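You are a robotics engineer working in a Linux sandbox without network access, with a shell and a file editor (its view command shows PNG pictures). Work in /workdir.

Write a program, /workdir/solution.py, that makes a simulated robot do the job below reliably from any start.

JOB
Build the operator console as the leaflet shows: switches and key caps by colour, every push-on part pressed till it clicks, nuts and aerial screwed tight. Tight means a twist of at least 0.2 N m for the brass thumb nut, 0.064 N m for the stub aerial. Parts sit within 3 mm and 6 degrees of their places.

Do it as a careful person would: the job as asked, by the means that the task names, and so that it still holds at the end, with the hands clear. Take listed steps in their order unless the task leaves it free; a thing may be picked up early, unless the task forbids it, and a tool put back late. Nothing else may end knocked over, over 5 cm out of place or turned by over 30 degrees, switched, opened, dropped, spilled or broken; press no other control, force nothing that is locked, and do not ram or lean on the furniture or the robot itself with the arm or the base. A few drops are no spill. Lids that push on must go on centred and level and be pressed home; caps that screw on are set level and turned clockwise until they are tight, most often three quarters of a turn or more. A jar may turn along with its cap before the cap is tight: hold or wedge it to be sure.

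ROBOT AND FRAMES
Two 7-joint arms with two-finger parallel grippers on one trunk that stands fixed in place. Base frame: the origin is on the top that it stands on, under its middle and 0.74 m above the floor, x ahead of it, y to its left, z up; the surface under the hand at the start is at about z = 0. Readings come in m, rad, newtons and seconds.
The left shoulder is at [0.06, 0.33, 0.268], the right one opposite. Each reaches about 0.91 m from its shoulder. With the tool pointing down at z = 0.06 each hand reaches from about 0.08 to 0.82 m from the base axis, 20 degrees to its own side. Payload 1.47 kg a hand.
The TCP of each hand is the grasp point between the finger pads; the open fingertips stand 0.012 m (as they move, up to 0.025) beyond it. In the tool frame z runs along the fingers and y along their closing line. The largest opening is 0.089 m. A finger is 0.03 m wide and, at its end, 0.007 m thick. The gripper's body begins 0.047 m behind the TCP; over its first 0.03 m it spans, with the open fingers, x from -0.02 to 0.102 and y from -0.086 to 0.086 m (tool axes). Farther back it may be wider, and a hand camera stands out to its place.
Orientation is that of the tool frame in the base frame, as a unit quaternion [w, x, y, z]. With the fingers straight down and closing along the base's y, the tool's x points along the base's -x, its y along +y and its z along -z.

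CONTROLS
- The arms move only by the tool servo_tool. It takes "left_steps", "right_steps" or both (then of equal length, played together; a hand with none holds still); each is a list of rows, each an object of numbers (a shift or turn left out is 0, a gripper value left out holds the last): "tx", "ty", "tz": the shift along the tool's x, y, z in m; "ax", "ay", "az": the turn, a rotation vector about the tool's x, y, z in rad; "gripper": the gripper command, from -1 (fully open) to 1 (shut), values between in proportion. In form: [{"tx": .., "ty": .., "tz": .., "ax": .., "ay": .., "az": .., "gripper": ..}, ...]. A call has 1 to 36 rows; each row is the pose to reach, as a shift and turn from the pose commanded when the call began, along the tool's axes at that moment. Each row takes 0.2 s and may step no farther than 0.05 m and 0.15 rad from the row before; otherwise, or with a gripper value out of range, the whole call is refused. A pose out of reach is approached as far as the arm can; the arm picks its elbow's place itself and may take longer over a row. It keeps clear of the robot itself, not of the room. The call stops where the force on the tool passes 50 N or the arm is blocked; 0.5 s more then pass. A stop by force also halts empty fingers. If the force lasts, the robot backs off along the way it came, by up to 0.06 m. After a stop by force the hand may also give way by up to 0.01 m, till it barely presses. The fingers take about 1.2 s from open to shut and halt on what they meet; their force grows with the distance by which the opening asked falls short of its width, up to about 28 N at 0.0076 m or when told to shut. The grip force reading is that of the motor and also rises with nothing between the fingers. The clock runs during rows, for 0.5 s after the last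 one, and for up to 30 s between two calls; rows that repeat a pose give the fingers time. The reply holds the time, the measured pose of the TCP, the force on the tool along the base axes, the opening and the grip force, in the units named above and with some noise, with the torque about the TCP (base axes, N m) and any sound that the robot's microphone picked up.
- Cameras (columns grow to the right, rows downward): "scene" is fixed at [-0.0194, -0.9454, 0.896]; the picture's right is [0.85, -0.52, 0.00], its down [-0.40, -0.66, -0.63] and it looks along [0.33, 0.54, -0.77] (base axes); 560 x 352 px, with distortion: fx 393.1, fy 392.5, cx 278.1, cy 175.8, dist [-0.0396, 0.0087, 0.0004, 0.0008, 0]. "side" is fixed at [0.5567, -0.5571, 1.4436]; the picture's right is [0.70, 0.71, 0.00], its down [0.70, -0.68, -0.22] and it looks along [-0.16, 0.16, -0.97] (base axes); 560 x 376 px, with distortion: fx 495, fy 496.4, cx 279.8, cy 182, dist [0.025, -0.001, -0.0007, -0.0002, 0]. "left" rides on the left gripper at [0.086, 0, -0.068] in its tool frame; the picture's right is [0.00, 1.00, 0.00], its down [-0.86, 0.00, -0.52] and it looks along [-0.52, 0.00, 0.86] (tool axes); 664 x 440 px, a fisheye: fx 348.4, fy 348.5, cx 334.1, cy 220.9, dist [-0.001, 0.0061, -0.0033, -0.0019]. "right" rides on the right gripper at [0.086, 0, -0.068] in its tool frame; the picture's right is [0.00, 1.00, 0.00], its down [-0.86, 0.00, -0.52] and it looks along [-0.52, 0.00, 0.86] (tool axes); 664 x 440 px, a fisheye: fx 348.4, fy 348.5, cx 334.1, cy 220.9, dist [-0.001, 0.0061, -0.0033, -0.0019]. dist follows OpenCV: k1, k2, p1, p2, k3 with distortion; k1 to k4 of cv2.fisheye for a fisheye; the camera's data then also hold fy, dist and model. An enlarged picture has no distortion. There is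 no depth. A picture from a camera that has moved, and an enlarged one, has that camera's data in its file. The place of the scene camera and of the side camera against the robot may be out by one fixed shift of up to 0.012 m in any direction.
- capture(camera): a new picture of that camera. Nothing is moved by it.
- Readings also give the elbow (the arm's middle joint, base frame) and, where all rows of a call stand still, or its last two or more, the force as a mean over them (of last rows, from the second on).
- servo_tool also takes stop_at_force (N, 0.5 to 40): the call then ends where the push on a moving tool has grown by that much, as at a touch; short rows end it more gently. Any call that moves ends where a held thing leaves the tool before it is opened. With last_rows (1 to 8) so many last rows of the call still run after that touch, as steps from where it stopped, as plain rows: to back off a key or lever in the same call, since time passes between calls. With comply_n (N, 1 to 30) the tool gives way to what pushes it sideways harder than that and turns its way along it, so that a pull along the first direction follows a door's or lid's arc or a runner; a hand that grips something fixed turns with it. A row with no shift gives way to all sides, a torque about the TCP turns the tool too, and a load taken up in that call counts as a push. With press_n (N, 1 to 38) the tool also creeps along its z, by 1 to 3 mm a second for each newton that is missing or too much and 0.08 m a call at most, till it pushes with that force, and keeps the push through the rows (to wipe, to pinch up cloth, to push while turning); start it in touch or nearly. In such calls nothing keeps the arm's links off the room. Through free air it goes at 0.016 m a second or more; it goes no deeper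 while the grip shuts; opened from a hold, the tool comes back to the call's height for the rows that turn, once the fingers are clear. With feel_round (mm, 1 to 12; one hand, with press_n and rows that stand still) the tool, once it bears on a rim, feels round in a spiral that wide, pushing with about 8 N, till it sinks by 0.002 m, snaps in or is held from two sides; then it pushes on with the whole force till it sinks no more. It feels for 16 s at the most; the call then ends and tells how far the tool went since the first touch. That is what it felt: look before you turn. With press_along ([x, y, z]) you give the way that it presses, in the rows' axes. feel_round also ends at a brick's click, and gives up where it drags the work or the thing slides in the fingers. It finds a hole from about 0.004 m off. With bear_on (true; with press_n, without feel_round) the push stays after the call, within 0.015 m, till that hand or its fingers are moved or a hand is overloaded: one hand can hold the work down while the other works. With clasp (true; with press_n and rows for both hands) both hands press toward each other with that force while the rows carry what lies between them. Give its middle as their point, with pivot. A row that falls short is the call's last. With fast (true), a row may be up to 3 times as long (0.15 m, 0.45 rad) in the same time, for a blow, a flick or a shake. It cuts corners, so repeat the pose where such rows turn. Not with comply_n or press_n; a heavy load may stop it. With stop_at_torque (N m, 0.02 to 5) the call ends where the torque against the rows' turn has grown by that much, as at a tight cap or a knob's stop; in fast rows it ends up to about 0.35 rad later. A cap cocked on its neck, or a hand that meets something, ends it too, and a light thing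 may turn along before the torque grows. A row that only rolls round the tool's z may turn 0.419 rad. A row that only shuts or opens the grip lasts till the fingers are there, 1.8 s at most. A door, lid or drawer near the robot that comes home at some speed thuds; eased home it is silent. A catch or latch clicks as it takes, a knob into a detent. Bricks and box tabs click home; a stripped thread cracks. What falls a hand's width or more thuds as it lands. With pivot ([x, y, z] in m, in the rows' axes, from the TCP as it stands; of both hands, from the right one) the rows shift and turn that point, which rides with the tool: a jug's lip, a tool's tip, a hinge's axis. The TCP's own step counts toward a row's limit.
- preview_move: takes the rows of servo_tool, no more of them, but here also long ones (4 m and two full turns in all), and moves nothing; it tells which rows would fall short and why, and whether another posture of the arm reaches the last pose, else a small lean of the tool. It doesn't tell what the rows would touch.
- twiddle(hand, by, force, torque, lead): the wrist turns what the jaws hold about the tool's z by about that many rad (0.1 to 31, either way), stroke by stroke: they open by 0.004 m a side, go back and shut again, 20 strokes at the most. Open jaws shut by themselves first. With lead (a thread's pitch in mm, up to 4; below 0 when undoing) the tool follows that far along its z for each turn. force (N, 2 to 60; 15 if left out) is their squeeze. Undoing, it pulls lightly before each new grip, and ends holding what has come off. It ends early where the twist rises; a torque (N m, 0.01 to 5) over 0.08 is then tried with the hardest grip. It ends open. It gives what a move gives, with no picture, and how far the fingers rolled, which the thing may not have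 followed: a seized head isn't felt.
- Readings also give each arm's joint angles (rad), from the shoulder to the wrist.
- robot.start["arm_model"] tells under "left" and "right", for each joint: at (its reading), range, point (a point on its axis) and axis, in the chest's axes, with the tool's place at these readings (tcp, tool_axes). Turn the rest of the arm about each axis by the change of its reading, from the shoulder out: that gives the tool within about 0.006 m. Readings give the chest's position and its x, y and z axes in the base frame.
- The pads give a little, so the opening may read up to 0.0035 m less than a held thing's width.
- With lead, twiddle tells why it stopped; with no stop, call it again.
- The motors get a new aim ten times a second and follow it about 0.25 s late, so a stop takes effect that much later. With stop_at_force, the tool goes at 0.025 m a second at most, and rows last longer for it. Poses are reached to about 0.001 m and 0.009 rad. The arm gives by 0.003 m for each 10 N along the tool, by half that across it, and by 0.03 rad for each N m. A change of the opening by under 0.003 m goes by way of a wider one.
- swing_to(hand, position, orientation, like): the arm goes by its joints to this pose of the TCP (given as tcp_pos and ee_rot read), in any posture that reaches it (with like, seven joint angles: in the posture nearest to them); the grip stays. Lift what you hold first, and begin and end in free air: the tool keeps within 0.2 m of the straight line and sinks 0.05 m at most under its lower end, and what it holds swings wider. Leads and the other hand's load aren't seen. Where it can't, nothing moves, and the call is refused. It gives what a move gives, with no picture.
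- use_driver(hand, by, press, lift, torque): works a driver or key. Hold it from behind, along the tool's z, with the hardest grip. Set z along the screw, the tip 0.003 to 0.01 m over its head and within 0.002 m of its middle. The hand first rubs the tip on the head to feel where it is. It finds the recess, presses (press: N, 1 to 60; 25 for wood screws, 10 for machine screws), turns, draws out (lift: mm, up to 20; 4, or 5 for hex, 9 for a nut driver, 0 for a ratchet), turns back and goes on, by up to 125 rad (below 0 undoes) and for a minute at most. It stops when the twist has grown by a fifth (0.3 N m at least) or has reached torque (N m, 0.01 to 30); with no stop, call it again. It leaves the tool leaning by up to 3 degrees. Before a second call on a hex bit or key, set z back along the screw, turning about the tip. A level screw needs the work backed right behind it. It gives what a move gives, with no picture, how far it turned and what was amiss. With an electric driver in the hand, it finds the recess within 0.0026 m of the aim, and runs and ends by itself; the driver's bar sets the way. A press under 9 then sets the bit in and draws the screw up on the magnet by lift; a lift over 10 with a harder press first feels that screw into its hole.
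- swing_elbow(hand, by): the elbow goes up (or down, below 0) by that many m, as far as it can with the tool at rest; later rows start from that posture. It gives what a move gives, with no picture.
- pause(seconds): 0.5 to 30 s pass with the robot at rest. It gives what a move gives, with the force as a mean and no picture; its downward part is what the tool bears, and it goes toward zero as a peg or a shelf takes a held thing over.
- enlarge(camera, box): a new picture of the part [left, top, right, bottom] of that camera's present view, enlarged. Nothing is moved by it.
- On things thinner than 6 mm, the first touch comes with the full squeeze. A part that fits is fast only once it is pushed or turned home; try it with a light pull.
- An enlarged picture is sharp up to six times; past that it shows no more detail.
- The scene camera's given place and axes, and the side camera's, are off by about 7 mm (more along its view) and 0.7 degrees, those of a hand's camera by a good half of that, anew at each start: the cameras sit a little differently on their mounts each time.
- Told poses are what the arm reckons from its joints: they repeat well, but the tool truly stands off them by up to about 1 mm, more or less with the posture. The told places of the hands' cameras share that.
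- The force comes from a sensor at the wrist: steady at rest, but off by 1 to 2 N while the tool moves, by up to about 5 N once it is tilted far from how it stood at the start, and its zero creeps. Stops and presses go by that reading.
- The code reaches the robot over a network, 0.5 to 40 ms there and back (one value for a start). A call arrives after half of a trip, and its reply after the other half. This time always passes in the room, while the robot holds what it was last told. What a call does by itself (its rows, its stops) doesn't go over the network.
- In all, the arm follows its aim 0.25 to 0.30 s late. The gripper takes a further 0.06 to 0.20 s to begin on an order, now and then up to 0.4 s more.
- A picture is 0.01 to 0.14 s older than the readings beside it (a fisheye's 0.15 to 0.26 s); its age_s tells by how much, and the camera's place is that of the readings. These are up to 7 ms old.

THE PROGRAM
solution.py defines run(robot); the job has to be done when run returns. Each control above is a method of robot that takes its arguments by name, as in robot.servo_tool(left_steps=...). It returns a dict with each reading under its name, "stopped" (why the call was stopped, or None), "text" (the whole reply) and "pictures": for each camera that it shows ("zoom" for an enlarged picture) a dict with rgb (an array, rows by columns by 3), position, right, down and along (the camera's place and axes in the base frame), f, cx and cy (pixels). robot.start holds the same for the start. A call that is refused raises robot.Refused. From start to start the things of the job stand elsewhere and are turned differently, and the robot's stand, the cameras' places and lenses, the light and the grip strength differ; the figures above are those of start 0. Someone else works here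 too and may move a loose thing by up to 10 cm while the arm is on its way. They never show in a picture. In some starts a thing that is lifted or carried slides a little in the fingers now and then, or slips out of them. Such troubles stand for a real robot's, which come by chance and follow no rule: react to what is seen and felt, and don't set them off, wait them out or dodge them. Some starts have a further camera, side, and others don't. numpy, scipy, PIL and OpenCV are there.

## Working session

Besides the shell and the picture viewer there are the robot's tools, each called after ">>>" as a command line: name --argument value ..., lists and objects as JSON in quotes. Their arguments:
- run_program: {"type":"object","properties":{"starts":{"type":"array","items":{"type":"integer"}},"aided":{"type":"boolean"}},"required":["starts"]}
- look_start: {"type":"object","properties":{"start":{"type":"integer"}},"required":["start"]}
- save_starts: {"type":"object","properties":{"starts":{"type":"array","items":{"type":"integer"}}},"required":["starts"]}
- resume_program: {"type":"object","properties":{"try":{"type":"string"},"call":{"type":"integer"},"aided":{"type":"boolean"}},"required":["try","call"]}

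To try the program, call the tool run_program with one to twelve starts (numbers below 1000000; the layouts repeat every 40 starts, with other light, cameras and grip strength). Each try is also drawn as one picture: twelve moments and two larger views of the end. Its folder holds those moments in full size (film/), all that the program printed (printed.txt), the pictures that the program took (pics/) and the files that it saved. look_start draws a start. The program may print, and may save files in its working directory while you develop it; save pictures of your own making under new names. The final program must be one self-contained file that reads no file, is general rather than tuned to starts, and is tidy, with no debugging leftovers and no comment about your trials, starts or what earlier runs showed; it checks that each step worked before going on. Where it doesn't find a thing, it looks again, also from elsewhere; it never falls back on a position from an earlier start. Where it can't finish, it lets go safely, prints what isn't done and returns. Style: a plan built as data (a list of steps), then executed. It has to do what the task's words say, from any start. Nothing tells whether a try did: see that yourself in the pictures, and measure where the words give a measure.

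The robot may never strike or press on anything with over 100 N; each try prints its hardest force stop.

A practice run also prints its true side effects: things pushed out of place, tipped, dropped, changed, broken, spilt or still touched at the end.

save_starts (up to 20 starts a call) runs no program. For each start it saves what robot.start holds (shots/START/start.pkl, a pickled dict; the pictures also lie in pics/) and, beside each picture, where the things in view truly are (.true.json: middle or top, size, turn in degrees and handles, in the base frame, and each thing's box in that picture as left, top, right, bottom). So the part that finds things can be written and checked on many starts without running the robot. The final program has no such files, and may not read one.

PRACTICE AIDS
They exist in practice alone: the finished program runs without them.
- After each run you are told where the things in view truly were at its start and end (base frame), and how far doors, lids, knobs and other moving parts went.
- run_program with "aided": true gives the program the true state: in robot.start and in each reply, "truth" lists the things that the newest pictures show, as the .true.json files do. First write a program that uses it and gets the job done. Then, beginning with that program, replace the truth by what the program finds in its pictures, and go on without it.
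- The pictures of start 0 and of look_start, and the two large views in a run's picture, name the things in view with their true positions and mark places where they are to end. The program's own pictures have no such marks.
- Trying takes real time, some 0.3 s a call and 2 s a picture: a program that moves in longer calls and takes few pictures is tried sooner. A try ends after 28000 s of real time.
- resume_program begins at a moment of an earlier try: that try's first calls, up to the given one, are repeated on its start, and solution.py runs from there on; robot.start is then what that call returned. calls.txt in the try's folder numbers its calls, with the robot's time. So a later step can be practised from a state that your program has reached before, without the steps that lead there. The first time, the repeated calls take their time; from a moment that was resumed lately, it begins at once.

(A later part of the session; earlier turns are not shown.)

```bash
cd /workdir; cat dev/final.sh; cat src/e_job.py
```

```text
#!/bin/bash
# clean build: no z_debug, no trace/say lines
cd /workdir; cat src/[a-y]_*.py | grep -vE '^\s*(trace|say)\(' | sed -e :a -e '/^\n*$/{$d;N;ba' -e '}' > ${1:-solution.py}; python3 -m py_compile ${1:-solution.py} && echo clean $(wc -l < ${1:-solution.py}); awk 'length>120{print FILENAME": "FNR": "length}' ${1:-solution.py}
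# ------------------------------------------------------------------------------ the plan

@dataclass
class Step:
    part: str
    onto: str               # the part of the console that guides it to its seat
    seat: tuple             # of the part's foot, in the shell's frame
    entry: float            # height of the foot at which the part first meets the console
    fixing: str             # 'click', 'lay' or 'screw'
    yaw: float = 0.0
    torque: float = 0.0     # N m at which a screwed part is tight
    turns: float = 0.0      # about how often it goes round till then
    lead: float = 0.0

    @property
    def place(self):
        return pose(*np.multiply(self.seat, MM), self.yaw)

    @property
    def travel(self):
        return (self.entry - self.seat[2]) * MM

    @property
    def thread(self):
        return self.turns * self.lead * MM


PLAN = [
    *(Step('motor', 'shell', (x, 47, 8.6), 13.9, 'click') for x in (-68, 68)),
    Step('battery', 'shell', (0, 47, 8.6), 12.8, 'lay', yaw=QUARTER),
    Step('board', 'shell', (0, -26, 10.3), 21, 'lay'),
    Step('encoder', 'board', (68, -2, 13.3), 16.9, 'click'),
    Step('joystick', 'board', (-72, -22, 13.3), 16.9, 'click'),
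    *(Step(f'{colour} switch', 'board', (x, -44, 13.3), 16.9, 'click') for colour, x in KEYS.items()),
    Step('plate', 'shell', (0, 0, 30.8), 49, 'lay'),
    *(Step('nut', 'shell', (x, 30, 33.8), 42.7, 'screw', torque=0.2, turns=6, lead=1.25)
      for x in (-112, 112)),
    *(Step(f'{colour} cap', f'{colour} switch', (x, -44, 37.7), 44.1, 'click') for colour, x in KEYS.items()),
    Step('knob', 'encoder', (68, -2, 37.3), 46.2, 'click'),
    Step('grip', 'joystick', (-72, -22, 39), 49, 'click'),
    Step('aerial', 'shell', (60, 94, 22), 28.3, 'screw', torque=0.064, turns=3, lead=1.1),
]

SURVEY = [(0.23, -0.15), (0.52, -0.15), (0.52, -0.45), (0.50, -0.75), (0.23, -0.75), (0.25, -0.45),
          (0.23, 0.15), (0.52, 0.15), (0.52, 0.45), (0.25, 0.45)]
ROOMY = 0.012           # a gap that is ample
NARROW = 0.002          # the least gap that the fingers go into, as a rule
HOVER_HEIGHT = 0.08     # of the empty fingertips
JAW_PLAY = 0.012        # how much wider than a part the jaws open to take it
TIPPING_PITCH = 1.08    # at which a toppled part is put down
ATTEMPTS = 12           # for each step

# Holds as (pitch, offset of the part from the fingers' middle); a leaning finger uses its lower corner.
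LEANING_HOLDS = [(pitch, -0.016 * pitch) for pitch in (0, 0.25, -0.25, 0.5, -0.5)]
CRAMPED_HOLDS = [(pitch, aside) for pitch in np.linspace(-0.6, 0.6, 11) for aside in np.linspace(-0.02, 0.02, 9)]


def carry_height(kind):
    """Of a carried part's foot; a large one may pivot in the fingers and then hangs lower."""
    return 0.115 if kind.large else 0.065


def hover_height(kind):
    """By how much the hand stands above its grasp to look at a part."""
    return HOVER_HEIGHT - kind.tips + 0.05 * kind.large


@dataclass
class Grasp:
    hand: Hand
    stance: np.ndarray
    load: Thing             # the part as it is to be put down, with its pose in the tool frame
    width: float
    play: float
    cost: float             # of taking the part so
    seating: float = 0.0    # the cost of bringing it to its seat


# ------------------------------------------------------------------------------ the work

class Builder:
    def __init__(self, robot):
        self.robot, self.bench = robot, Bench()
        self.hands = [Hand(robot, 'right'), Hand(robot, 'left')]
        self.random = np.random.default_rng(0)
        self.failed_grasps = []
        self.unconfirmed = []       # sightings that a close view did not bear out

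    # ---- getting about

    def gaps(self, hand, stances, opening=None, load=None, without=None):
        return self.bench.clearances(*hand.spheres(stances, opening or hand.opening, load), without)

    def routes(self, hand, goal):
        """Clear ways to the goal, the shortest first: straight, or through one or two other stances."""
        start = hand.stance
        ends = self.gaps(hand, [start, goal], load=hand.load).min()
        least = min(ROOMY, ends - 0.2 * abs(ends))

        def detour(share):
            via = start + share * (goal - start)
            via[:3] += self.random.normal(0, [0.1, 0.1, 0.04]) * self.random.uniform(0.3, 1.5)
            via[2] = max(via[2], min(start[2], goal[2]))
            via[3] = self.random.choice([start[3], goal[3], hand.bearing(via) + self.random.uniform(0.6, 5.7)])
            return via

        def length(stances):
            return norm(np.diff(hand.between([start, start, *stances]), axis=0) * [1, 1, 1, 0.1, 0.1], axis=1).sum()

        def candidates():
            yield [goal]
            for shares in ([0.5], [0.15, 0.85]):
                yield from sorted(([*map(detour, shares), goal] for _ in range(250)), key=length)

        for stances in candidates():
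            path = hand.between([start, *stances], 0.015, 0.08)
            if hand.reach_to_spare(path) > min(0, hand.reach_to_spare(start)) - 0.002:
                if all(self.gaps(hand, path[first::4], load=hand.load).min() > least
                       for first in range(min(4, len(path)))):
                    yield stances

    def rise(self, hand):
        """Lifts the hand, or the part in it, above the things on the bench."""
        lowest = hand.aim[2, 3] - fingertip_reach(hand.opening) - HOVER_HEIGHT
        if hand.load:
            lowest = (hand.aim @ hand.load.place)[2, 3] - carry_height(hand.load.kind)
        if lowest < -0.003:
            hand.move(raised(hand.stance, -lowest), shift=0.02)

    def travel(self, hand, goal, then=()):
        """Moves to the goal if it, and the stances that are to follow, can be reached."""
        self.rise(hand)
        for stances in islice(self.routes(hand, goal), 3):
            if hand.can_follow([*stances, *then]):
                if hand.follow(stances):
                    if not hand.folds([goal, *then]):
                        hand.lift_elbow()
                    return True
                if hand.reading['stopped']:
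                    raise Mishap(f'the {hand.name} hand met something on its way')
                break
        return False

    def park(self, hand):
        if not self.travel(hand, hand.rest):
            hand.follow([raised(hand.stance, hand.rest[2] - hand.stance[2])])
        if hand.contorted or not hand.resting:
            hand.swing_home()

    def go(self, hand, goal, then=()):
        """Travels to the goal, with the other hand out of the way and both arms in their usual posture."""
        for each in sorted(self.hands, key=lambda each: each is hand):
            if each.contorted or not (each is hand or each.resting):
                self.park(each)
        for stances, posture in (([hand.stance], ELBOW_UP), ([goal, *then], ELBOW_OUT)):
            if hand.folds(stances) and self.travel(hand, hand.gate(stances[0])):
                hand.swing(hand.gate(stances[0]), posture)
        return self.travel(hand, goal, then)

    # ---- looking

    def observe(self, point, distance):
        """A view of the point and what lies around it, from as straight above as can be."""
        point, options = np.r_[point[:2], 0.0], []
        for hand in self.hands:
            for turn in np.arange(-2.4, 2.5, 0.6):
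                for pitch in (0.75, 0.55, 0.36, 0.18, 0):
                    stance = vantage(point, distance, hand.bearing(point) + np.pi + turn, pitch)
                    cost = abs(pitch - LOOK_ANGLE) + 0.1 * abs(turn) + norm(point[:2] - hand.shoulder)
                    if hand.reach_to_spare(stance) > 0.02:
                        options.append((cost, hand, stance))
        options = [option for option in sorted(options, key=lambda option: option[0])
                   if self.gaps(option[1], option[2], WIDEST)[0] > 2 * ROOMY]
        for _, hand, stance in options[:6]:
            if self.go(hand, stance):
                if hand.opening < WIDEST - 0.005:
                    hand.set_jaws(WIDEST)
                return hand.look(point, 0.52 * distance)
        return None

    def survey(self):
        """Finds the shell and all that lies around it, and calibrates the cameras on the way."""
        bench = self.bench
        for hand in self.hands:
            hand.move(raised(hand.stance, max(0.35 - hand.stance[2], 0)))
            hand.swing_home()
        views = [view for spot in SURVEY if (view := self.observe(spot, 0.42))]
        for hand in self.hands:
            near = [view.image[::8, ::8] for view in views if view.lens is hand.lens][:2]
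            hand.lens.grey = np.percentile(near, 45, axis=(0, 1, 2))
        bench.shell = bench.find_large('shell', views)
        if bench.shell is None:
            raise Mishap('the shell was not found')
        bench.fixtures[1:] = [(WALL, bench.shell.place)]
        glimpse = self.find_leaflet(views)
        bench.note_large(views)
        for hand in self.hands[::-1]:
            self.calibrate(hand, views)
        bench.note_large(views)
        leaflet = self.find_leaflet(views)
        if max(glimpse.score, leaflet.score) < 0.2:
            raise Mishap('the leaflet was not found')
        views += filter(None, [self.observe(apply(leaflet.place, [x, 0, 0]), 0.36) for x in (0.3, -0.3)])
        for view in views:
            bench.scan(view, view.eye, 0.36)

    def find_leaflet(self, views):
        """Finds the leaflet in the views, adding further ones while its pose is in doubt."""
        for aside in (0.15, -0.15, 0):
            if (leaflet := self.bench.note_leaflet(views)).score > SURE_ENOUGH:
                return leaflet
            views += filter(None, [self.observe(apply(self.bench.shell.place, [aside, 0.2, 0]), 0.42)])
        return self.bench.note_leaflet(views)

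    def prepare(self):
        for _ in range(3):
            try:
                return self.survey()
            except Mishap as mishap:
                print(f'Survey: {mishap}')
        raise Impasse('the bench could not be surveyed')

    def calibrate(self, hand, views):
        """Finds how the camera truly sits on the hand, by viewing one large thing from all round."""
        subject = self.bench.shell
        if norm(subject.middle[:2] - hand.shoulder) > 0.62:
            subject = min([subject, *self.bench.named('plate'), *self.bench.named('board')],
                          key=lambda thing: abs(norm(thing.middle[:2] - hand.shoulder) - 0.4))
        views = [view for view in views if view.lens is hand.lens and view.sees(subject.middle[None], border=30)[0]]
        for turn, pitch, distance in ((-2.3, 0, 0.2), (-1.1, 0.4, 0.33), (0, 0, 0.18), (1.1, 0.4, 0.2), (2.3, 0, 0.28)):
            stance = vantage(subject.middle, distance, hand.bearing(subject.middle) + np.pi + turn, pitch)
            if hand.reach_to_spare(stance) > 0 and self.gaps(hand, stance)[0] > 2 * ROOMY and self.go(hand, stance):
                views.append(hand.look(subject.middle, 0.15))
        if len(views) > 1:
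            for reach in (0.02, 0.004):
                subject.place, _ = align(views, [subject.body], ON_BENCH, reach, 0.004, mount_spread=Lens.PLAY)
            hand.lens.play = None

    def seek(self, part, spots):
        """Looks at one spot after another till one more such part has surely turned up."""
        def count():
            return sum(thing.score > QUITE_SURE for thing in bench.named(part))

        bench = self.bench
        known = count()
        for spot in spots + self.random.normal(0, 0.015, np.shape(spots)):
            if view := self.observe(spot, 0.36):
                if KINDS[part].large:
                    bench.note_fallen(view, part)
                else:
                    bench.comb(view, part, spot, 0.15)
                    bench.scan(view, view.eye, 0.36)
            if count() > known:
                break

    def find(self, part):
        """The likeliest such loose part; it is sought anew all over the bench if none is known."""
        spots = sorted(SURVEY, key=lambda spot: norm(spot - self.bench.shell.middle[:2]))
        for shift in ((0, 0), (0.08, 0.15)):
            if not self.bench.named(part):
                self.seek(part, np.add(spots, shift))
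        if not self.bench.named(part):
            raise Impasse(f'the {part} was not found')
        return self.bench.named(part)[0]

    def find_again(self, thing):
        """Seeks a thing around the place where it went missing."""
        bench = self.bench
        if thing is not bench.shell:
            around = 0.13 * np.array([(0, 0), (-1, 1), (1, -1), (-1, -1), (1, 1)])
            self.seek(thing.part, thing.middle[:2] + around)
        elif views := [view for y in (-0.2, 0.2, 0) if (view := self.observe(thing.middle + [0, y, 0], 0.42))]:
            if found := bench.find_large(bench.deck.name, views, thing.middle, bench.deck.middle[2]):
                bench.shell.place = found.place @ inv(bench.deck.place)
            for view in views:
                bench.scan(view, view.eye, 0.36)

    def measure(self, hand, thing):
        """Looks closely at the thing and its neighbours, and returns it as it stands now."""
        bench = self.bench
        view = hand.look(thing.middle, 0.16 if thing.kind.large else 0.075)
        if thing.kind.large:
            bench.forget([thing])
            spread = ASKEW if thing.stray else ON_BENCH
            place, agreed = align([view], [thing.body], spread, 0.008, 0.003, bench.screens())
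            if agreed > 0.55:
                bench.things.append(Thing(thing.name, place, agreed, thing.stray))
        else:
            bench.review(view, thing.middle, 0.085)
        for other in bench.named(thing.part):
            if norm(other.middle - thing.middle) < 0.025:
                return other
        # Glare can hide a fallen part from close by; one that is sighted at the same spot again is felt for.
        if thing.stray and any(norm((other.middle - thing.middle)[:2]) < 0.008 for other in self.unconfirmed):
            return thing
        self.unconfirmed.append(thing)
        raise Loss(thing)

    def locate(self, view, step, screens=()):
        """Corrects the console's pose, and the view's camera, by what is seen round the step's seat."""
        bench = self.bench
        deck, guide = bench.deck, next(part for part in bench.fitted if part.name == step.onto)
        place, agreed = align([view], bench.console(), level(0.01, 0.05), 0.014, 0.002, screens)
        trace('whole', agreed, step_of(inv(bench.shell.place @ step.place) @ place @ step.place))
        if agreed < 0.3:
< truncated lines 310-458 >
...      alike = grasp.hand is planned.hand and norm(wrap(grasp.stance[3:] - planned.stance[3:])) < 0.2
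                if alike and grasp.cost < planned.cost + 1:
                    self.take(thing, grasp)
                    return grasp.hand
        return None

    def take(self, thing, grasp):
        hand, load = grasp.hand, grasp.load
        hand.set_jaws(grasp.width + grasp.play)
        hand.settle(raised(grasp.stance, 0.055 - thing.kind.tips))
        if not hand.follow([grasp.stance], 0.01, stop_at_force=7):
            self.failed_grasps.append(grasp)
            raise Mishap(f'the fingers met something beside the {thing.name}')
        hand.set_jaws(0)
        if not 0.72 * min(grasp.width, thing.kind.widths.max()) < hand.opening < grasp.width + 0.0025:
            self.failed_grasps.append(grasp)
            hand.set_jaws(max(grasp.width + grasp.play, hand.opening + 0.004))
            raise Mishap(f'the fingers did not close on the {thing.name}')
        self.bench.forget([thing])
        # The jaws centre the part and square it to themselves.
        load.place[[0, 2], 3] = (inv(hand.tool) @ tool_at(grasp.stance) @ load.place)[[0, 2], 3]
        hand.load, hand.span = load, hand.opening
        if not load.stray:
            view = hand.look(thing.middle + [0, 0, thing.kind.size[2] / 2], 0.16 if thing.kind.large else 0.05)
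            load.place, load.score = self.see_load(hand, view, [])
        self.rise(hand)

    def placings(self, hand):
        """Free poses on the bench for the held part, the roomy and handy ones first."""
        load, bench = hand.load, self.bench
        here = hand.aim @ load.place
        taker = min(self.hands, key=lambda other: norm(bench.shell.middle[:2] - other.shoulder))
        spots = [np.array([x, y]) for x in np.arange(0.12, 0.5, 0.03)
                 for y in bench.shell.middle[1] + np.arange(-0.42, 0.43, 0.03)]
        spots.sort(key=lambda spot: norm(spot - here[:2, 3]) + 0.5 * norm(spot - bench.shell.middle[:2])
                   + (not 0.24 < norm(spot - taker.shoulder) < 0.62))
        footprint = load_spheres(load.name, np.eye(4))
        for room in (0.029, 0.018, 0.008):
            for spot in spots:
                for yaw in yaw_of(here) + np.array([0, 1, -1, 2, -2, 3, -3, 4]) * np.pi / 4:
                    thing = Thing(load.name, pose(*spot, 0, yaw), stray=load.stray and not load.kind.large)
                    stance = stance_of(thing.place @ inv(load.place))
                    path = np.array([raised(stance, by) for by in (0, 0.03, carry_height(load.kind))])
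                    if hand.reach_to_spare(path) < 0.015:
                        continue
                    if bench.clearances(apply(thing.place, footprint[None, :, :3]), footprint[:, 3])[0] < room:
                        if load.kind.large:
                            continue
                        break
                    if self.gaps(hand, path, hand.span + JAW_PLAY).min() > min(room, ROOMY):
                        yield thing, stance
                        if not load.kind.turns:
                            break

    def set_down(self, hand):
        """Stands the held part on a free spot, if possible one from which it can go to its seat."""
        step = next(step for step in PLAN if step.part == hand.load.part)
        for choosy in (True, False):
            for thing, stance in islice(self.placings(hand), 60):
                if choosy and not any(grasp.cost < 1.5 for grasp in self.onward_grasps(thing, step)):
                    continue
                if self.go(hand, raised(stance, carry_height(thing.kind)), then=[stance]):
                    if not hand.follow([raised(stance, 0.015)], 0.01, stop_at_force=5):
                        self.bench.things.append(Thing('clutter', thing.place, 0))
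                        continue
                    hand.follow([raised(stance, -0.003)], 0.002, stop_at_force=3)
                    hand.let_go(JAW_PLAY)
                    self.bench.things.append(thing)
                    self.rise(hand)
                    return
        raise Impasse(f'there is no room to put the {hand.load.name} down')

    def make_room(self, thing):
        """Moves the nearest other part away from the thing."""
        near = [other for other in self.bench.near(thing.middle, 0.09) if other is not thing and other.kind.tips]
        for other in sorted(near, key=lambda other: norm(other.middle - thing.middle)):
            if hand := self.pick(other, self.any_grasps):
                self.set_down(hand)
                return
        view = self.observe(thing.middle, 0.24)
        if view and not thing.kind.large:
            self.bench.review(view, thing.middle, 0.12)

    def fetch(self, step):
        """Gets the step's part into a hand that can seat it, by way of the bench if need be."""
        for _ in range(6):
            thing, hand = self.find(step.part), None
            onward = self.onward_grasps(thing, step)
            if onward and (onward[0].cost < 2.5
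                           or all(onward[0].cost < grasp.cost + 1 for grasp in self.any_grasps(thing))):
                if thing.kind.large:
                    # A large part in the hand hides its seat, so that is looked at beforehand.
                    self.inspect_seat(onward[0], step)
                hand = self.pick(thing, lambda thing: self.onward_grasps(thing, step))
                if hand and not hand.load.stray:
                    return hand
            if hand := hand or self.pick(self.find(step.part), self.any_grasps):
                self.set_down(hand)
            else:
                self.make_room(self.find(step.part))
        self.bench.forget([thing for thing in self.bench.named(step.part) if thing.score < QUITE_SURE])
        raise Mishap(f'no good hold on the {step.part} was found')

    # ---- fitting

    def inspect_seat(self, grasp, step):
        hand, stance = grasp.hand, self.seatings(grasp.hand, step, grasp.load, grasp.width)[0][1]
        self.rise(hand)
        hand.set_jaws(WIDEST)
        if self.go(hand, raised(stance, 0.075)):
            self.locate(hand.look(self.bench.shell.middle, 0.16), step)

    def line_up(self, hand, step):
        """Brings the held part over its seat, looks at both, and returns the stance that seats it."""
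        bench, load = self.bench, hand.load
        lift = max(step.travel + 0.016, 0.028)
        for _, stance in self.seatings(hand, step, load, hand.span)[:4]:
            if self.go(hand, raised(stance, max(lift, carry_height(load.kind) - step.place[2, 3])), then=[stance]):
                break
        else:
            raise Mishap(f'the seat of the {step.part} cannot be reached')
        if load.kind.large:
            self.check_hold(hand, hand.look((hand.tool @ load.place)[:3, 3], 0.12))
        hand.move(raised(stance, lift))
        seated = inv(bench.shell.place) @ tool_at(stance) @ load.place
        view = hand.look(apply(bench.shell.place, seated[:3, 3]) + [0, 0, lift / 2], 0.16 if load.kind.large else 0.065)
        held = self.check_hold(hand, view)
        if not load.kind.large:
            self.locate(view, step, [(load.kind.solids, view.tool @ held)])
            held, _ = self.see_load(hand, view, bench.console())
        # The pose of the hold is made up for by shifting and turning only; the pitch stays as it is.
        return np.r_[stance_of(bench.shell.place @ seated @ inv(held))[:4], stance[4]]

    def lower(self, hand, step, stance):
        """Lowers the held part into its guide, feeling round for it if need be; returns whether it is in."""
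        hand.clicked = False
        hand.settle(raised(stance, step.travel + 0.0025))
        say('over', hand, stance)
        hand.follow([raised(stance, -0.003)], 0.0015, stop_at_force=3)
        say('touch', hand, stance)
        if not hand.clicked:
            hand.press(4 if step.fixing == 'screw' else 7)
            say('press', hand, stance)
        allowed = {'click': step.travel / 2 - 0.0005, 'lay': 0.0016, 'screw': step.thread + 0.0029}[step.fixing]
        if not hand.clicked and hand.tool[2, 3] - stance[2] > allowed:
            hand.press(9, feel_round=3)
            say('felt', hand, stance)
        return hand.clicked or hand.tool[2, 3] - stance[2] < allowed

    @staticmethod
    def back_away(hand, stance):
        """Lets go of the part that was seated in this stance, and rises off it."""
        if hand.load:
            hand.let_go(0.006)
        hand.follow([raised(hand.stance, stance[2] + 0.035 - hand.stance[2])], 0.01)

    def press_home(self, hand, step, stance):
        """Presses the entered part till it clicks and stays: in the grip, or else on its top with shut fingers."""
        for force in (13, 20):
            if not hand.clicked:
                hand.press(force)
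                say(f'press{force}', hand, stance)
        hand.ease_off()
        self.back_away(hand, stance)
        part, opening = Thing(step.part, self.bench.shell.place @ step.place), hand.opening
        top = np.r_[stance[:2], part.middle[2] + part.kind.size[2] + fingertip_reach(0), stance[3:]]
        for forces in ((6, 12, 20), (12, 20, 28)):
            if not hand.clicked:
                hand.move(raised(top, 0.012), shift=0.01)
                hand.set_jaws(0.001)
                hand.follow([raised(top, -0.003)], 0.002, stop_at_force=3)
                say('top', hand, top)
                for force in forces:
                    if not hand.clicked and hand.tool[2, 3] > top[2] - 0.0025:
                        hand.press(force)
                        say(f'top{force}', hand, top)
                hand.ease_off()
                hand.move(raised(top, 0.012), shift=0.01)
                hand.set_jaws(opening)
        if not hand.clicked:
            raise Loss(part)

    def screw_on(self, hand, step, stance):
        """Turns the part till it is tight; one that binds too early is undone. Returns whether it is on."""
        load, axis, turned = hand.load, np.r_[hand.tool[:2, 3], stance[2:]], 0.0
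        hand.load = None
        for _ in range(9):
            rolled, tight = hand.turn(10, step.lead, 1.5 * step.torque)
            turned += rolled
            say('turn', hand, axis)
            if hand.opening < hand.span / 2:
                raise Loss(Thing(step.part, self.bench.shell.place @ step.place))
            if tight:
                break
            # The hand drifts a little with each stroke.
            hand.settle(raised(axis, max(step.thread - turned / (2 * np.pi) * step.lead * MM, 0)))
        if tight and turned > 0.7 * 2 * np.pi * step.turns:
            return True
        for _ in range(3):
            hand.turn(-min(turned + 2 * np.pi, 25), -step.lead, 3 * step.torque)
            say('undo', hand, axis)
            if hand.opening < hand.span + 0.002:
                break
        else:
            hand.set_jaws(0)
        hand.load = load
        return False

    def fit(self, hand, step):
        """Fits the held part, taking aim afresh if it does not go on."""
        for _ in range(3):
            stance = self.line_up(hand, step)
            entered = self.lower(hand, step, stance)
            if entered and step.fixing == 'click':
                return self.press_home(hand, step, stance)
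            hand.ease_off()
            if entered and (step.fixing == 'lay' or self.screw_on(hand, step, stance)):
                return self.back_away(hand, stance)
            hand.move(raised(hand.stance, step.travel + 0.005), shift=0.004, stop_at_force=8)
        raise Mishap(f'the {step.part} did not go on')

    def shows_seated(self, view, step):
        bench, kind = self.bench, KINDS[step.part]
        if not kind.large:
            with suppress(Loss):
                self.locate(view, step, [(kind.solids, bench.shell.place @ step.place)])
        seat = bench.shell.place @ step.place
        spread = [0.002, 0.002, 0.005, 0.02, 0.02, 0.02] if kind.large else [3e-4, 3e-4, 0.005, 1e-3, 1e-3, 0.02]
        gap = 0.003 if kind.large else 0.001
        place, agreed = align([view], [(kind.solids, seat)], spread, 0.005, gap, bench.console())
        trace('after', agreed, step_of(inv(seat) @ place), view=view, bodies=[(kind.solids, place)])
        return agreed > 0.4 and norm((place[:3, 3] - seat[:3, 3]) / [0.003, 0.003, 0.004]) < 1

    def check_seat(self, hand, step):
        """Sees, from elsewhere too if need be, that the fitted part has stayed on its seat."""
        part = Thing(step.part, self.bench.shell.place @ step.place)
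        if self.shows_seated(hand.look(part.middle + [0, 0, 0.01], 0.16 if part.kind.large else 0.065), step):
            return
        for aside in ((-0.08, 0), (0, 0.08), (0, -0.08)):
            view = self.observe(part.middle[:2] + aside, 0.28)
            if view and self.shows_seated(view, step):
                return
        raise Loss(part)

    def carry_out(self, step):
        """Does one step of the plan, starting afresh from what is seen whenever it goes amiss."""
        bench, lost, fast = self.bench, None, False
        for _ in range(ATTEMPTS):
            try:
                for hand in self.hands:
                    if hand.load:
                        self.set_down(hand)
                if lost:
                    self.find_again(lost)
                    lost = None
                # A part that was felt to go home, and then turns up on its seat, is not pulled at.
                if not (fast and (seated := bench.on_seat(step))):
                    fast, seated = False, []
                    hand = self.fetch(step)
                    self.fit(hand, step)
                    fast = step.fixing != 'lay'
                    self.check_seat(hand, step)
                bench.forget(seated)
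                bench.fitted.append(Thing(step.part, step.place))
                return
            except (Mishap, self.robot.Refused) as mishap:
                print(f'{step.part}: {mishap}')
                trace('MISHAP', mishap)
                if isinstance(mishap, Loss):
                    lost = mishap.thing
        raise Impasse(f'the {step.part} could not be fitted')

    def withdraw(self):
        """Puts down whatever is still held and takes both hands clear."""
        for hand in self.hands:
            try:
                if hand.load:
                    self.set_down(hand)
                self.park(hand)
            except (Mishap, Impasse, self.robot.Refused) as trouble:
                print(f'While withdrawing: {trouble}')


def run(robot):
    builder, undone = Builder(robot), list(PLAN)
    try:
        builder.prepare()
        while undone:
            builder.carry_out(undone[0])
            undone.pop(0)
    except (Mishap, Impasse, robot.Refused) as trouble:
        print(f'Stopped: {trouble}. Not fitted: {", ".join(step.part for step in undone)}.')
    else:
        print('The console is built.')
    finally:
        builder.withdraw()
```

```bash
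cd /workdir; cat src/c_hand.py; grep -n -B3 -A2 "stopped on its way" runs/*022_start56/printed.txt runs/*024_start112/printed.txt runs/*028_start85/printed.txt 2>/dev/null | cut -c1-200 | head -40; ls
```

```text
# ------------------------------------------------------------------------------ the hands
# A stance is (x, y, z, heading, pitch) of the TCP. At pitch 0 the fingers point straight down;
# they close across the heading, and the camera looks along it.

WIDEST = 0.0887
FINGER_HALF = 0.0155    # half the width of a finger
SHOULDER_HEIGHT, UPPER_ARM, FOREARM = 0.268, 0.298, 0.351
ARM_GIVE = 0.0003       # metres for each newton along the tool
LOOK_ANGLE = 0.36       # between the fingers and the middle of the camera's free view

# Joint angles of an arm that points straight ahead: on its perch, and in two ways at its gate.
AT_REST = (0, 0, 0, 1.9, 0, 1.3, 0)
ELBOW_UP = (0, -0.8, 0, 2.77, 0, 1.16, 0)
ELBOW_OUT = (0.68, -0.92, -0.6, 2.75, -0.46, 1.27, 0.45)


class Mishap(Exception):
    """Something did not go as it should; the step is tried again."""


class Loss(Mishap):
    """A part is no longer where it was."""

    def __init__(self, thing):
        super().__init__(f'the {thing.part} is no longer where it was')
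        self.thing = thing


class Impasse(Exception):
    """The job cannot be carried on."""


def tools_at(stances):
    stances = np.atleast_2d(stances)
    tools = np.tile(np.eye(4), (len(stances), 1, 1))
    tools[:, :3, :3] = Rotation.from_euler('ZY', stances[:, 3:] + [0, np.pi]).as_matrix()
    tools[:, :3, 3] = stances[:, :3]
    return tools


def tool_at(stance):
    return tools_at(stance)[0]


def stance_of(tool):
    heading = np.arctan2(-tool[0, 1], tool[1, 1])
    lean = tool[:2, 2] @ [np.cos(heading), np.sin(heading)]
    return np.r_[tool[:3, 3], heading, np.arctan2(-lean, -tool[2, 2])]


def raised(stance, by):
    return stance + [0, 0, by, 0, 0]


def vantage(point, distance, heading, pitch):
    """The stance from which the camera has the point in the middle of its free view."""
    tool = tool_at([0, 0, 0, heading, pitch])
    sight = tool[:3, :3] @ [-np.sin(LOOK_ANGLE), 0, np.cos(LOOK_ANGLE)]
    return np.r_[point - distance * sight - apply(tool, Lens.NOMINAL[:3, 3]), heading, pitch]


def hand_spheres(opening):
    """Spheres (x, y, z, radius, in the tool frame) that cover the gripper and its camera."""
    tip, half = fingertip_reach(opening) / MM, opening / MM / 2
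    finger = [(x, half + 3.6, tip - back, 3.7) for x in (-12, -6, 0, 6, 12) for back in (3.6, 11)]
    finger += [(x, half + 6.5, tip - back, 6.5) for x in (-9, 9) for back in (22, 33)]
    finger += [(x, half + 11.5, tip - back, 5) for x in (-3, 3) for back in (13, 20)]
    finger += [(0, half + 9, tip - 30, 9)]
    finger += [(0, half + 14, tip - 52, 15), (0, half + 27, tip - 76, 16)]
    finger += [(0, 26, z, 28) for z in (-72, -105, -135)]
    body = [(0, 0, -72, 28), (0, 0, -150, 42), (0, 0, -185, 52), (0, 0, -245, 45),
            (-36, 0, -100, 29), (92, 0, -83, 21), (60, 0, -105, 12)]
    return np.vstack([finger, np.multiply(finger, [1, -1, 1, 1]), body]) * MM


def load_spheres(name, held):
    """Spheres (in the tool frame) that cover a held part."""
    kind = KINDS[name]
    half = kind.size[:2] / 2
    radius = 0.006 if kind.large else norm(half) if kind.turns else half[0]
    points = [(0, 0, radius)]
    if kind.large:
        points = [(x, y, 0.003) for x in np.linspace(-half[0], half[0], 15)
                  for y in np.linspace(-half[1], half[1], 9)]
    return np.c_[apply(held, points), np.full(len(points), radius)]


class Hand:
    """One arm with its gripper and camera."""

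    def __init__(self, robot, name):
        self.robot, self.name, self.reading = robot, name, robot.start
        self.side = 1 if name == 'left' else -1
        self.shoulder = np.array([0.06, 0.33 * self.side])
        self.lens = Lens()
        self.fisheye = robot.capture(camera=name)['pictures'][name]
        self.aim = self.tool
        self.load = None        # the held part, with its pose in the tool frame
        self.span = 0.0         # the opening with which it was taken
        self.clicked = False
        self.rest = self.perch(0.5, 0.36)

    def perch(self, reach, height):
        """A stance high up at the arm's own side, out of the other's way."""
        outward = 1.2 * self.side
        return np.r_[self.out_at(outward, reach), height, outward + np.pi, 0]

    def gate(self, stance):
        """A stance in free air, by way of which the arm folds to one close to its base."""
        return np.r_[self.out_at(self.bearing(stance), 0.25), 0.2, stance[3], 0]

    def out_at(self, bearing, reach):
        return self.shoulder + reach * np.array([np.cos(bearing), np.sin(bearing)])

    def order(self, control, **arguments):
        """Works one of the robot's controls, and listens for a catch that takes or lets go."""
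        self.reading = getattr(self.robot, control)(**arguments)
        heard = ' '.join(re.findall(r'^heard.*', self.reading['text'], re.MULTILINE))
        self.clicked = (self.clicked or 'snap' in heard or 'click' in heard) and 'pop' not in heard

    def read(self, key):
        return np.array(self.reading[f'{self.name}_{key}'])

    @property
    def tool(self):
        tool = pose(*self.read('tcp_pos'))
        tool[:3, :3] = Rotation.from_quat(np.roll(self.read('ee_rot'), -1)).as_matrix()
        return tool

    @property
    def stance(self):
        return stance_of(self.aim)

    @property
    def opening(self):
        return float(self.read('gripper_width'))

    @property
    def resting(self):
        return norm(self.aim[:3, 3] - self.rest[:3]) < 0.02

    @property
    def contorted(self):
        """Whether the upper arm has rolled too far for the elbow to be swung back."""
        return abs(self.read('joint angles')[2]) > QUARTER

    @property
    def miss(self):
        """How far the tool is from where it was sent."""
        return step_of(inv(self.aim) @ self.tool)

    def bearing(self, places):
        offset = np.asarray(places)[..., :2] - self.shoulder
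        return np.arctan2(offset[..., 1], offset[..., 0])

    def twist(self, stances):
        """About how far the last joint is from the middle of its range."""
        return wrap(stances[..., 3] - self.bearing(stances) - np.pi)

    def wrists(self, tools):
        """Where the forearm ends, from the shoulder, for each pose of the tool."""
        heads = tools[:, :3] @ [0, 0, -0.25, 1] - [*self.shoulder, SHOULDER_HEIGHT]
        inward = np.cross(np.cross([0, 0, 1], heads), tools[:, :3, 2])
        return heads + 0.076 * inward / norm(inward, axis=1, keepdims=True)

    def reach_to_spare(self, stances):
        """How far the worst of the stances is from stretching or folding the arm, or meeting the other."""
        stances = np.atleast_2d(stances)
        if np.abs(self.twist(stances)).max() > 2.75:
            return -1.0
        span = norm(self.wrists(tools_at(stances)), axis=1)
        apart = norm(stances[:, :2] - self.shoulder * [1, -1], axis=1)
        return min(span.min() - 0.104, 0.64 - span.max(), apart.min() - 0.18)

    def folds(self, stances):
        """Whether any of the stances folds the arm so far that the elbow has to go aside."""
        return norm(self.wrists(tools_at(stances)), axis=1).min() < 0.145

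    def spheres(self, stances, opening, load):
        """For each stance the centres, and the radii, of spheres that cover forearm, hand and load."""
        tools, local = tools_at(stances), hand_spheres(opening)
        if load:
            local = np.vstack([local, load_spheres(load.name, load.place)])
        centres = np.einsum('sij,kj->ski', tools[:, :3, :3], local[:, :3]) + tools[:, None, :3, 3]
        wrists = self.wrists(tools)
        span = norm(wrists, axis=1, keepdims=True)
        along = (UPPER_ARM ** 2 - FOREARM ** 2 + span ** 2) / (2 * span)
        upward = [0, 0, 1] - wrists * wrists[:, 2:] / span ** 2
        upward *= np.sqrt(np.maximum(UPPER_ARM ** 2 - along ** 2, 0)) / norm(upward, axis=1, keepdims=True)
        forearms = np.linspace(wrists, wrists * along / span + upward, 7, axis=1)[:, :4]
        return (np.hstack([centres, forearms + [*self.shoulder, SHOULDER_HEIGHT]]),
                np.r_[local[:, 3], 0.055, 0.048, 0.048, 0.048])

    def between(self, stances, shift=0.04, turn=0.13):
        """Stances along straight lines through the given ones, never past the wrist's stop."""
        path = [stances[0]]
        for goal in stances[1:]:
            start = path[-1]
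            swept = wrap(self.bearing(goal) - self.bearing(start)) + self.twist(goal) - self.twist(start)
            change = np.r_[goal[:3] - start[:3], swept, goal[4] - start[4]]
            count = int(max(norm(change[:3]) / shift, norm(change[3:]) / turn)) + 1
            path += [start + change * (i + 1) / count for i in range(count)]
        return np.array(path[1:])

    def rows(self, path):
        rows, turn = [], np.zeros(3)
        for tool in tools_at(path):
            shift, short = np.split(step_of(inv(self.aim) @ tool), 2)
            # Past half a turn the rotation vector has to go on the long way round.
            ways = np.outer(1 + np.array([0, -1, 1]) * 2 * np.pi / (norm(short) + 1e-12), short)
            turn = ways[norm(ways - turn, axis=1).argmin()]
            rows.append(dict(zip(('tx', 'ty', 'tz', 'ax', 'ay', 'az'), np.r_[shift, turn].tolist())))
        return rows

    def can_follow(self, stances):
        path = self.between([self.stance, *stances], 0.15, 0.5)
        preview = self.robot.preview_move(**{f'{self.name}_steps': self.rows(path[:22])})
        return 'fall short' not in preview['text']

    def servo(self, rows, **options):
        self.order('servo_tool', **{f'{self.name}_steps': rows}, **options)
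        if self.load and self.opening < 0.7 * self.span:
            lost, self.aim = Thing(self.load.name, self.tool @ self.load.place), self.tool
            self.let_go(self.span - self.opening + 0.006)
            raise Loss(lost)

    def follow(self, stances, shift=0.04, **options):
        """Moves through the stances; returns False if something stopped the hand."""
        path = self.between([self.stance, *stances], shift)
        for part in np.array_split(path, len(path) // 20 + 1):
            self.servo(self.rows([*part, part[-1]]), **options)
            self.aim = tool_at(part[-1])
            if not self.reading['stopped'] and norm(self.miss[:3]) > 0.0012:
                self.servo([{}])
            if self.reading['stopped'] or norm(self.miss[:3]) > 0.005:
                self.aim = self.tool
                return False
            # Rows count from the commanded pose, which the arm misses by a little each time.
            self.aim = self.aim @ nudge(0.3 * self.miss)
        return True

    def move(self, *stances, **options):
        if not self.follow(stances, **options):
            raise Mishap(f'the {self.name} hand was stopped on its way')

    def settle(self, stance):
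        """Moves to the stance, and makes up for what the arm misses it by."""
        for _ in range(4):
            self.move(stance, shift=0.01)
            self.aim = self.tool
            if norm(self.aim[:2, 3] - stance[:2]) < 0.0003:
                break

    def swing(self, stance, posture):
        """Goes to the stance by the joints, into the posture; returns False if it cannot."""
        turn = Rotation.from_matrix(tool_at(stance)[:3, :3])
        like = posture + self.side * np.r_[-self.bearing(stance), np.zeros(5), self.twist(stance)]
        try:
            self.order('swing_to', hand=self.name, position=stance[:3].tolist(),
                       orientation=np.roll(turn.as_quat(), 1).tolist(), like=like.tolist())
        except self.robot.Refused:
            return False
        self.aim = self.tool
        return True

    def swing_home(self):
        perches = (self.perch(reach, height) for reach in (0.42, 0.5, 0.35) for height in (0.36, 0.44, 0.52))
        if any(self.swing(perch, AT_REST) for perch in perches):
            self.move(self.rest)
        if not self.resting:
            raise Mishap(f'the {self.name} hand found no way to its rest')

    def lift_elbow(self):
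        """Keeps the elbow from drifting out of the arm's usual posture."""
        if abs(np.sin(self.read('joint angles')[1:3]).prod()) > 0.2 and not self.contorted:
            with suppress(self.robot.Refused):
                self.order('swing_elbow', hand=self.name, by=0.3)
                self.aim = self.tool

    def set_jaws(self, opening):
        if abs(opening - self.opening) > 0.002:
            self.servo([dict(gripper=float(np.clip(1 - 2 * opening / WIDEST, -1, 1)))])

    def let_go(self, play):
        self.load = None
        self.set_jaws(self.opening + play)

    def press(self, force, **options):
        """Pushes straight down with the force, till there is a click or the hand sinks no more."""
        for _ in range(4):
            height = self.tool[2, 3]
            down = (self.aim[:3, :3].T @ [0, 0, -1]).tolist()
            self.servo([{}] * 6, press_n=force, press_along=down, **options)
            self.aim = pose(0, 0, -ARM_GIVE * max(self.read('ft_force')[2], 0)) @ self.tool
            if options or self.clicked or height - self.tool[2, 3] < 0.0008:
                break

    def ease_off(self):
        self.follow([stance_of(self.tool)])

    def turn(self, angle, lead, torque):
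        """Screws by strokes; returns how far the fingers rolled and whether the torque was reached."""
        self.order('twiddle', hand=self.name, by=angle, force=15, torque=torque, lead=lead)
        self.aim = self.tool
        rolled = re.search(r'fingers rolled: (-?[\d.]+)', self.reading['text'])
        return abs(float(rolled[1])) if rolled else 0.0, 'torque' in (self.reading['stopped'] or '')

    def look(self, point, radius):
        """An enlarged picture of what lies within the radius of the point."""
        self.order('pause', seconds=0.5)
        x, y, z = apply(inv(self.tool @ self.lens.mount), point)
        focal, aside = self.fisheye['f'], np.hypot(x, y) + 1e-9
        middle = focal * np.arctan2(aside, z) * np.array([x, y]) / aside
        middle += self.fisheye['cx'], self.fisheye['cy']
        half, size = min(focal * np.arctan2(radius, norm([x, y, z])), 185), self.fisheye['rgb'].shape[1::-1]
        middle = np.clip(middle, half, np.array(size) - half)
        box = np.r_[middle - half, middle + half].astype(int).tolist()
        picture = self.robot.enlarge(camera=self.name, box=box)['pictures']['zoom']
        # The camera's axes are told more finely than the tool's.
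        axes = np.c_[picture['right'], picture['down'], picture['along']] @ Lens.NOMINAL[:3, :3].T
        tool = self.tool
        tool[:3, :3] = Rotation.from_matrix(axes).as_matrix()
        return View(picture, tool, self.opening, self.lens)


runs/022_start56/printed.txt-5-nut: the shell is no longer where it was
runs/022_start56/printed.txt-6-nut: the nut is no longer where it was
runs/022_start56/printed.txt-7-nut: the nut is no longer where it was
runs/022_start56/printed.txt:8:nut: the right hand was stopped on its way
runs/022_start56/printed.txt-9-nut: the nut is no longer where it was
runs/022_start56/printed.txt:10:nut: the left hand was stopped on its way
runs/022_start56/printed.txt-11-nut: the nut is no longer where it was
runs/022_start56/printed.txt-12-nut: the nut is no longer where it was
runs/022_start56/printed.txt:13:nut: the right hand was stopped on its way
runs/022_start56/printed.txt-14-nut: the nut is no longer where it was
runs/022_start56/printed.txt:15:nut: the left hand was stopped on its way
runs/022_start56/printed.txt-16-Stopped: the nut could not be fitted. Not fitted: nut, red cap, blue cap, yellow cap, green cap, knob, grip, aerial.
runs/022_start56/printed.txt-17-While withdrawing: the nut is no longer where it was
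--
runs/024_start112/printed.txt-1-motor: the motor is no longer where it was
runs/024_start112/printed.txt-2-motor: the motor is no longer where it was
runs/024_start112/printed.txt-3-battery: the battery has slid in the fingers
runs/024_start112/printed.txt:4:blue switch: the right hand was stopped on its way
runs/024_start112/printed.txt-5-blue switch: the blue switch is no longer where it was
runs/024_start112/printed.txt-6-blue switch: the seat of the blue switch cannot be reached
--
runs/024_start112/printed.txt-11-blue switch: the seat of the blue switch cannot be reached
runs/024_start112/printed.txt-12-blue switch: the seat of the blue switch cannot be reached
runs/024_start112/printed.txt-13-blue switch: the seat of the blue switch cannot be reached
runs/024_start112/printed.txt:14:blue switch: the right hand was stopped on its way
runs/024_start112/printed.txt:15:blue switch: the right hand was stopped on its way
runs/024_start112/printed.txt-16-Stopped: the blue switch could not be fitted. Not fitted: blue switch, yellow switch, green switch, plate, nut, nut, red cap, blue cap, yellow cap, green cap, knob, gr
--
runs/028_start85/printed.txt:1:blue switch: the right hand was stopped on its way
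runs/028_start85/printed.txt:2:blue switch: the right hand was stopped on its way
runs/028_start85/printed.txt:3:blue switch: the right hand was stopped on its way
runs/028_start85/printed.txt:4:blue switch: the right hand was stopped on its way
runs/028_start85/printed.txt:5:blue switch: the right hand was stopped on its way
runs/028_start85/printed.txt:6:blue switch: the right hand was stopped on its way
runs/028_start85/printed.txt:7:blue switch: the right hand was stopped on its way
runs/028_start85/printed.txt:8:blue switch: the right hand was stopped on its way
runs/028_start85/printed.txt:9:blue switch: the right hand was stopped on its way
runs/028_start85/printed.txt:10:blue switch: the right hand was stopped on its way
runs/028_start85/printed.txt:11:blue switch: the right hand was stopped on its way
runs/028_start85/printed.txt:12:blue switch: the right hand was stopped on its way
__pycache__
dev
pics
runs
shots
solution.py
src
start0
tmp
```

```bash
cd /workdir; for d in runs/040_*; do echo -n "$d: "; awk '/twiddle/{n++; last=NR} !/twiddle/{ if(n>0 && NR-last>6){printf "%d ", n; n=0} } END{print n}' $d/calls.txt; done; grep -m3 twiddle runs/040_start268/calls.txt
```

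```text
runs/040_start240: 4 4 2 0
runs/040_start241: 4 5 2 0
runs/040_start245: 4 5 2 0
runs/040_start253: 12 0
runs/040_start268: 4 4 2 0
runs/040_start270: 4 4 2 0
runs/040_start274: 4 4 2 0
runs/040_start275: 5 4 2 0
runs/040_start276: 4 4 2 0
runs/040_start277: 4 4 2 0
runs/040_start278: 5 4 1 2 0
runs/040_start279: 4 4 2 0
514 666.4 s twiddle
518 710.1 s twiddle
521 753.5 s twiddle
```

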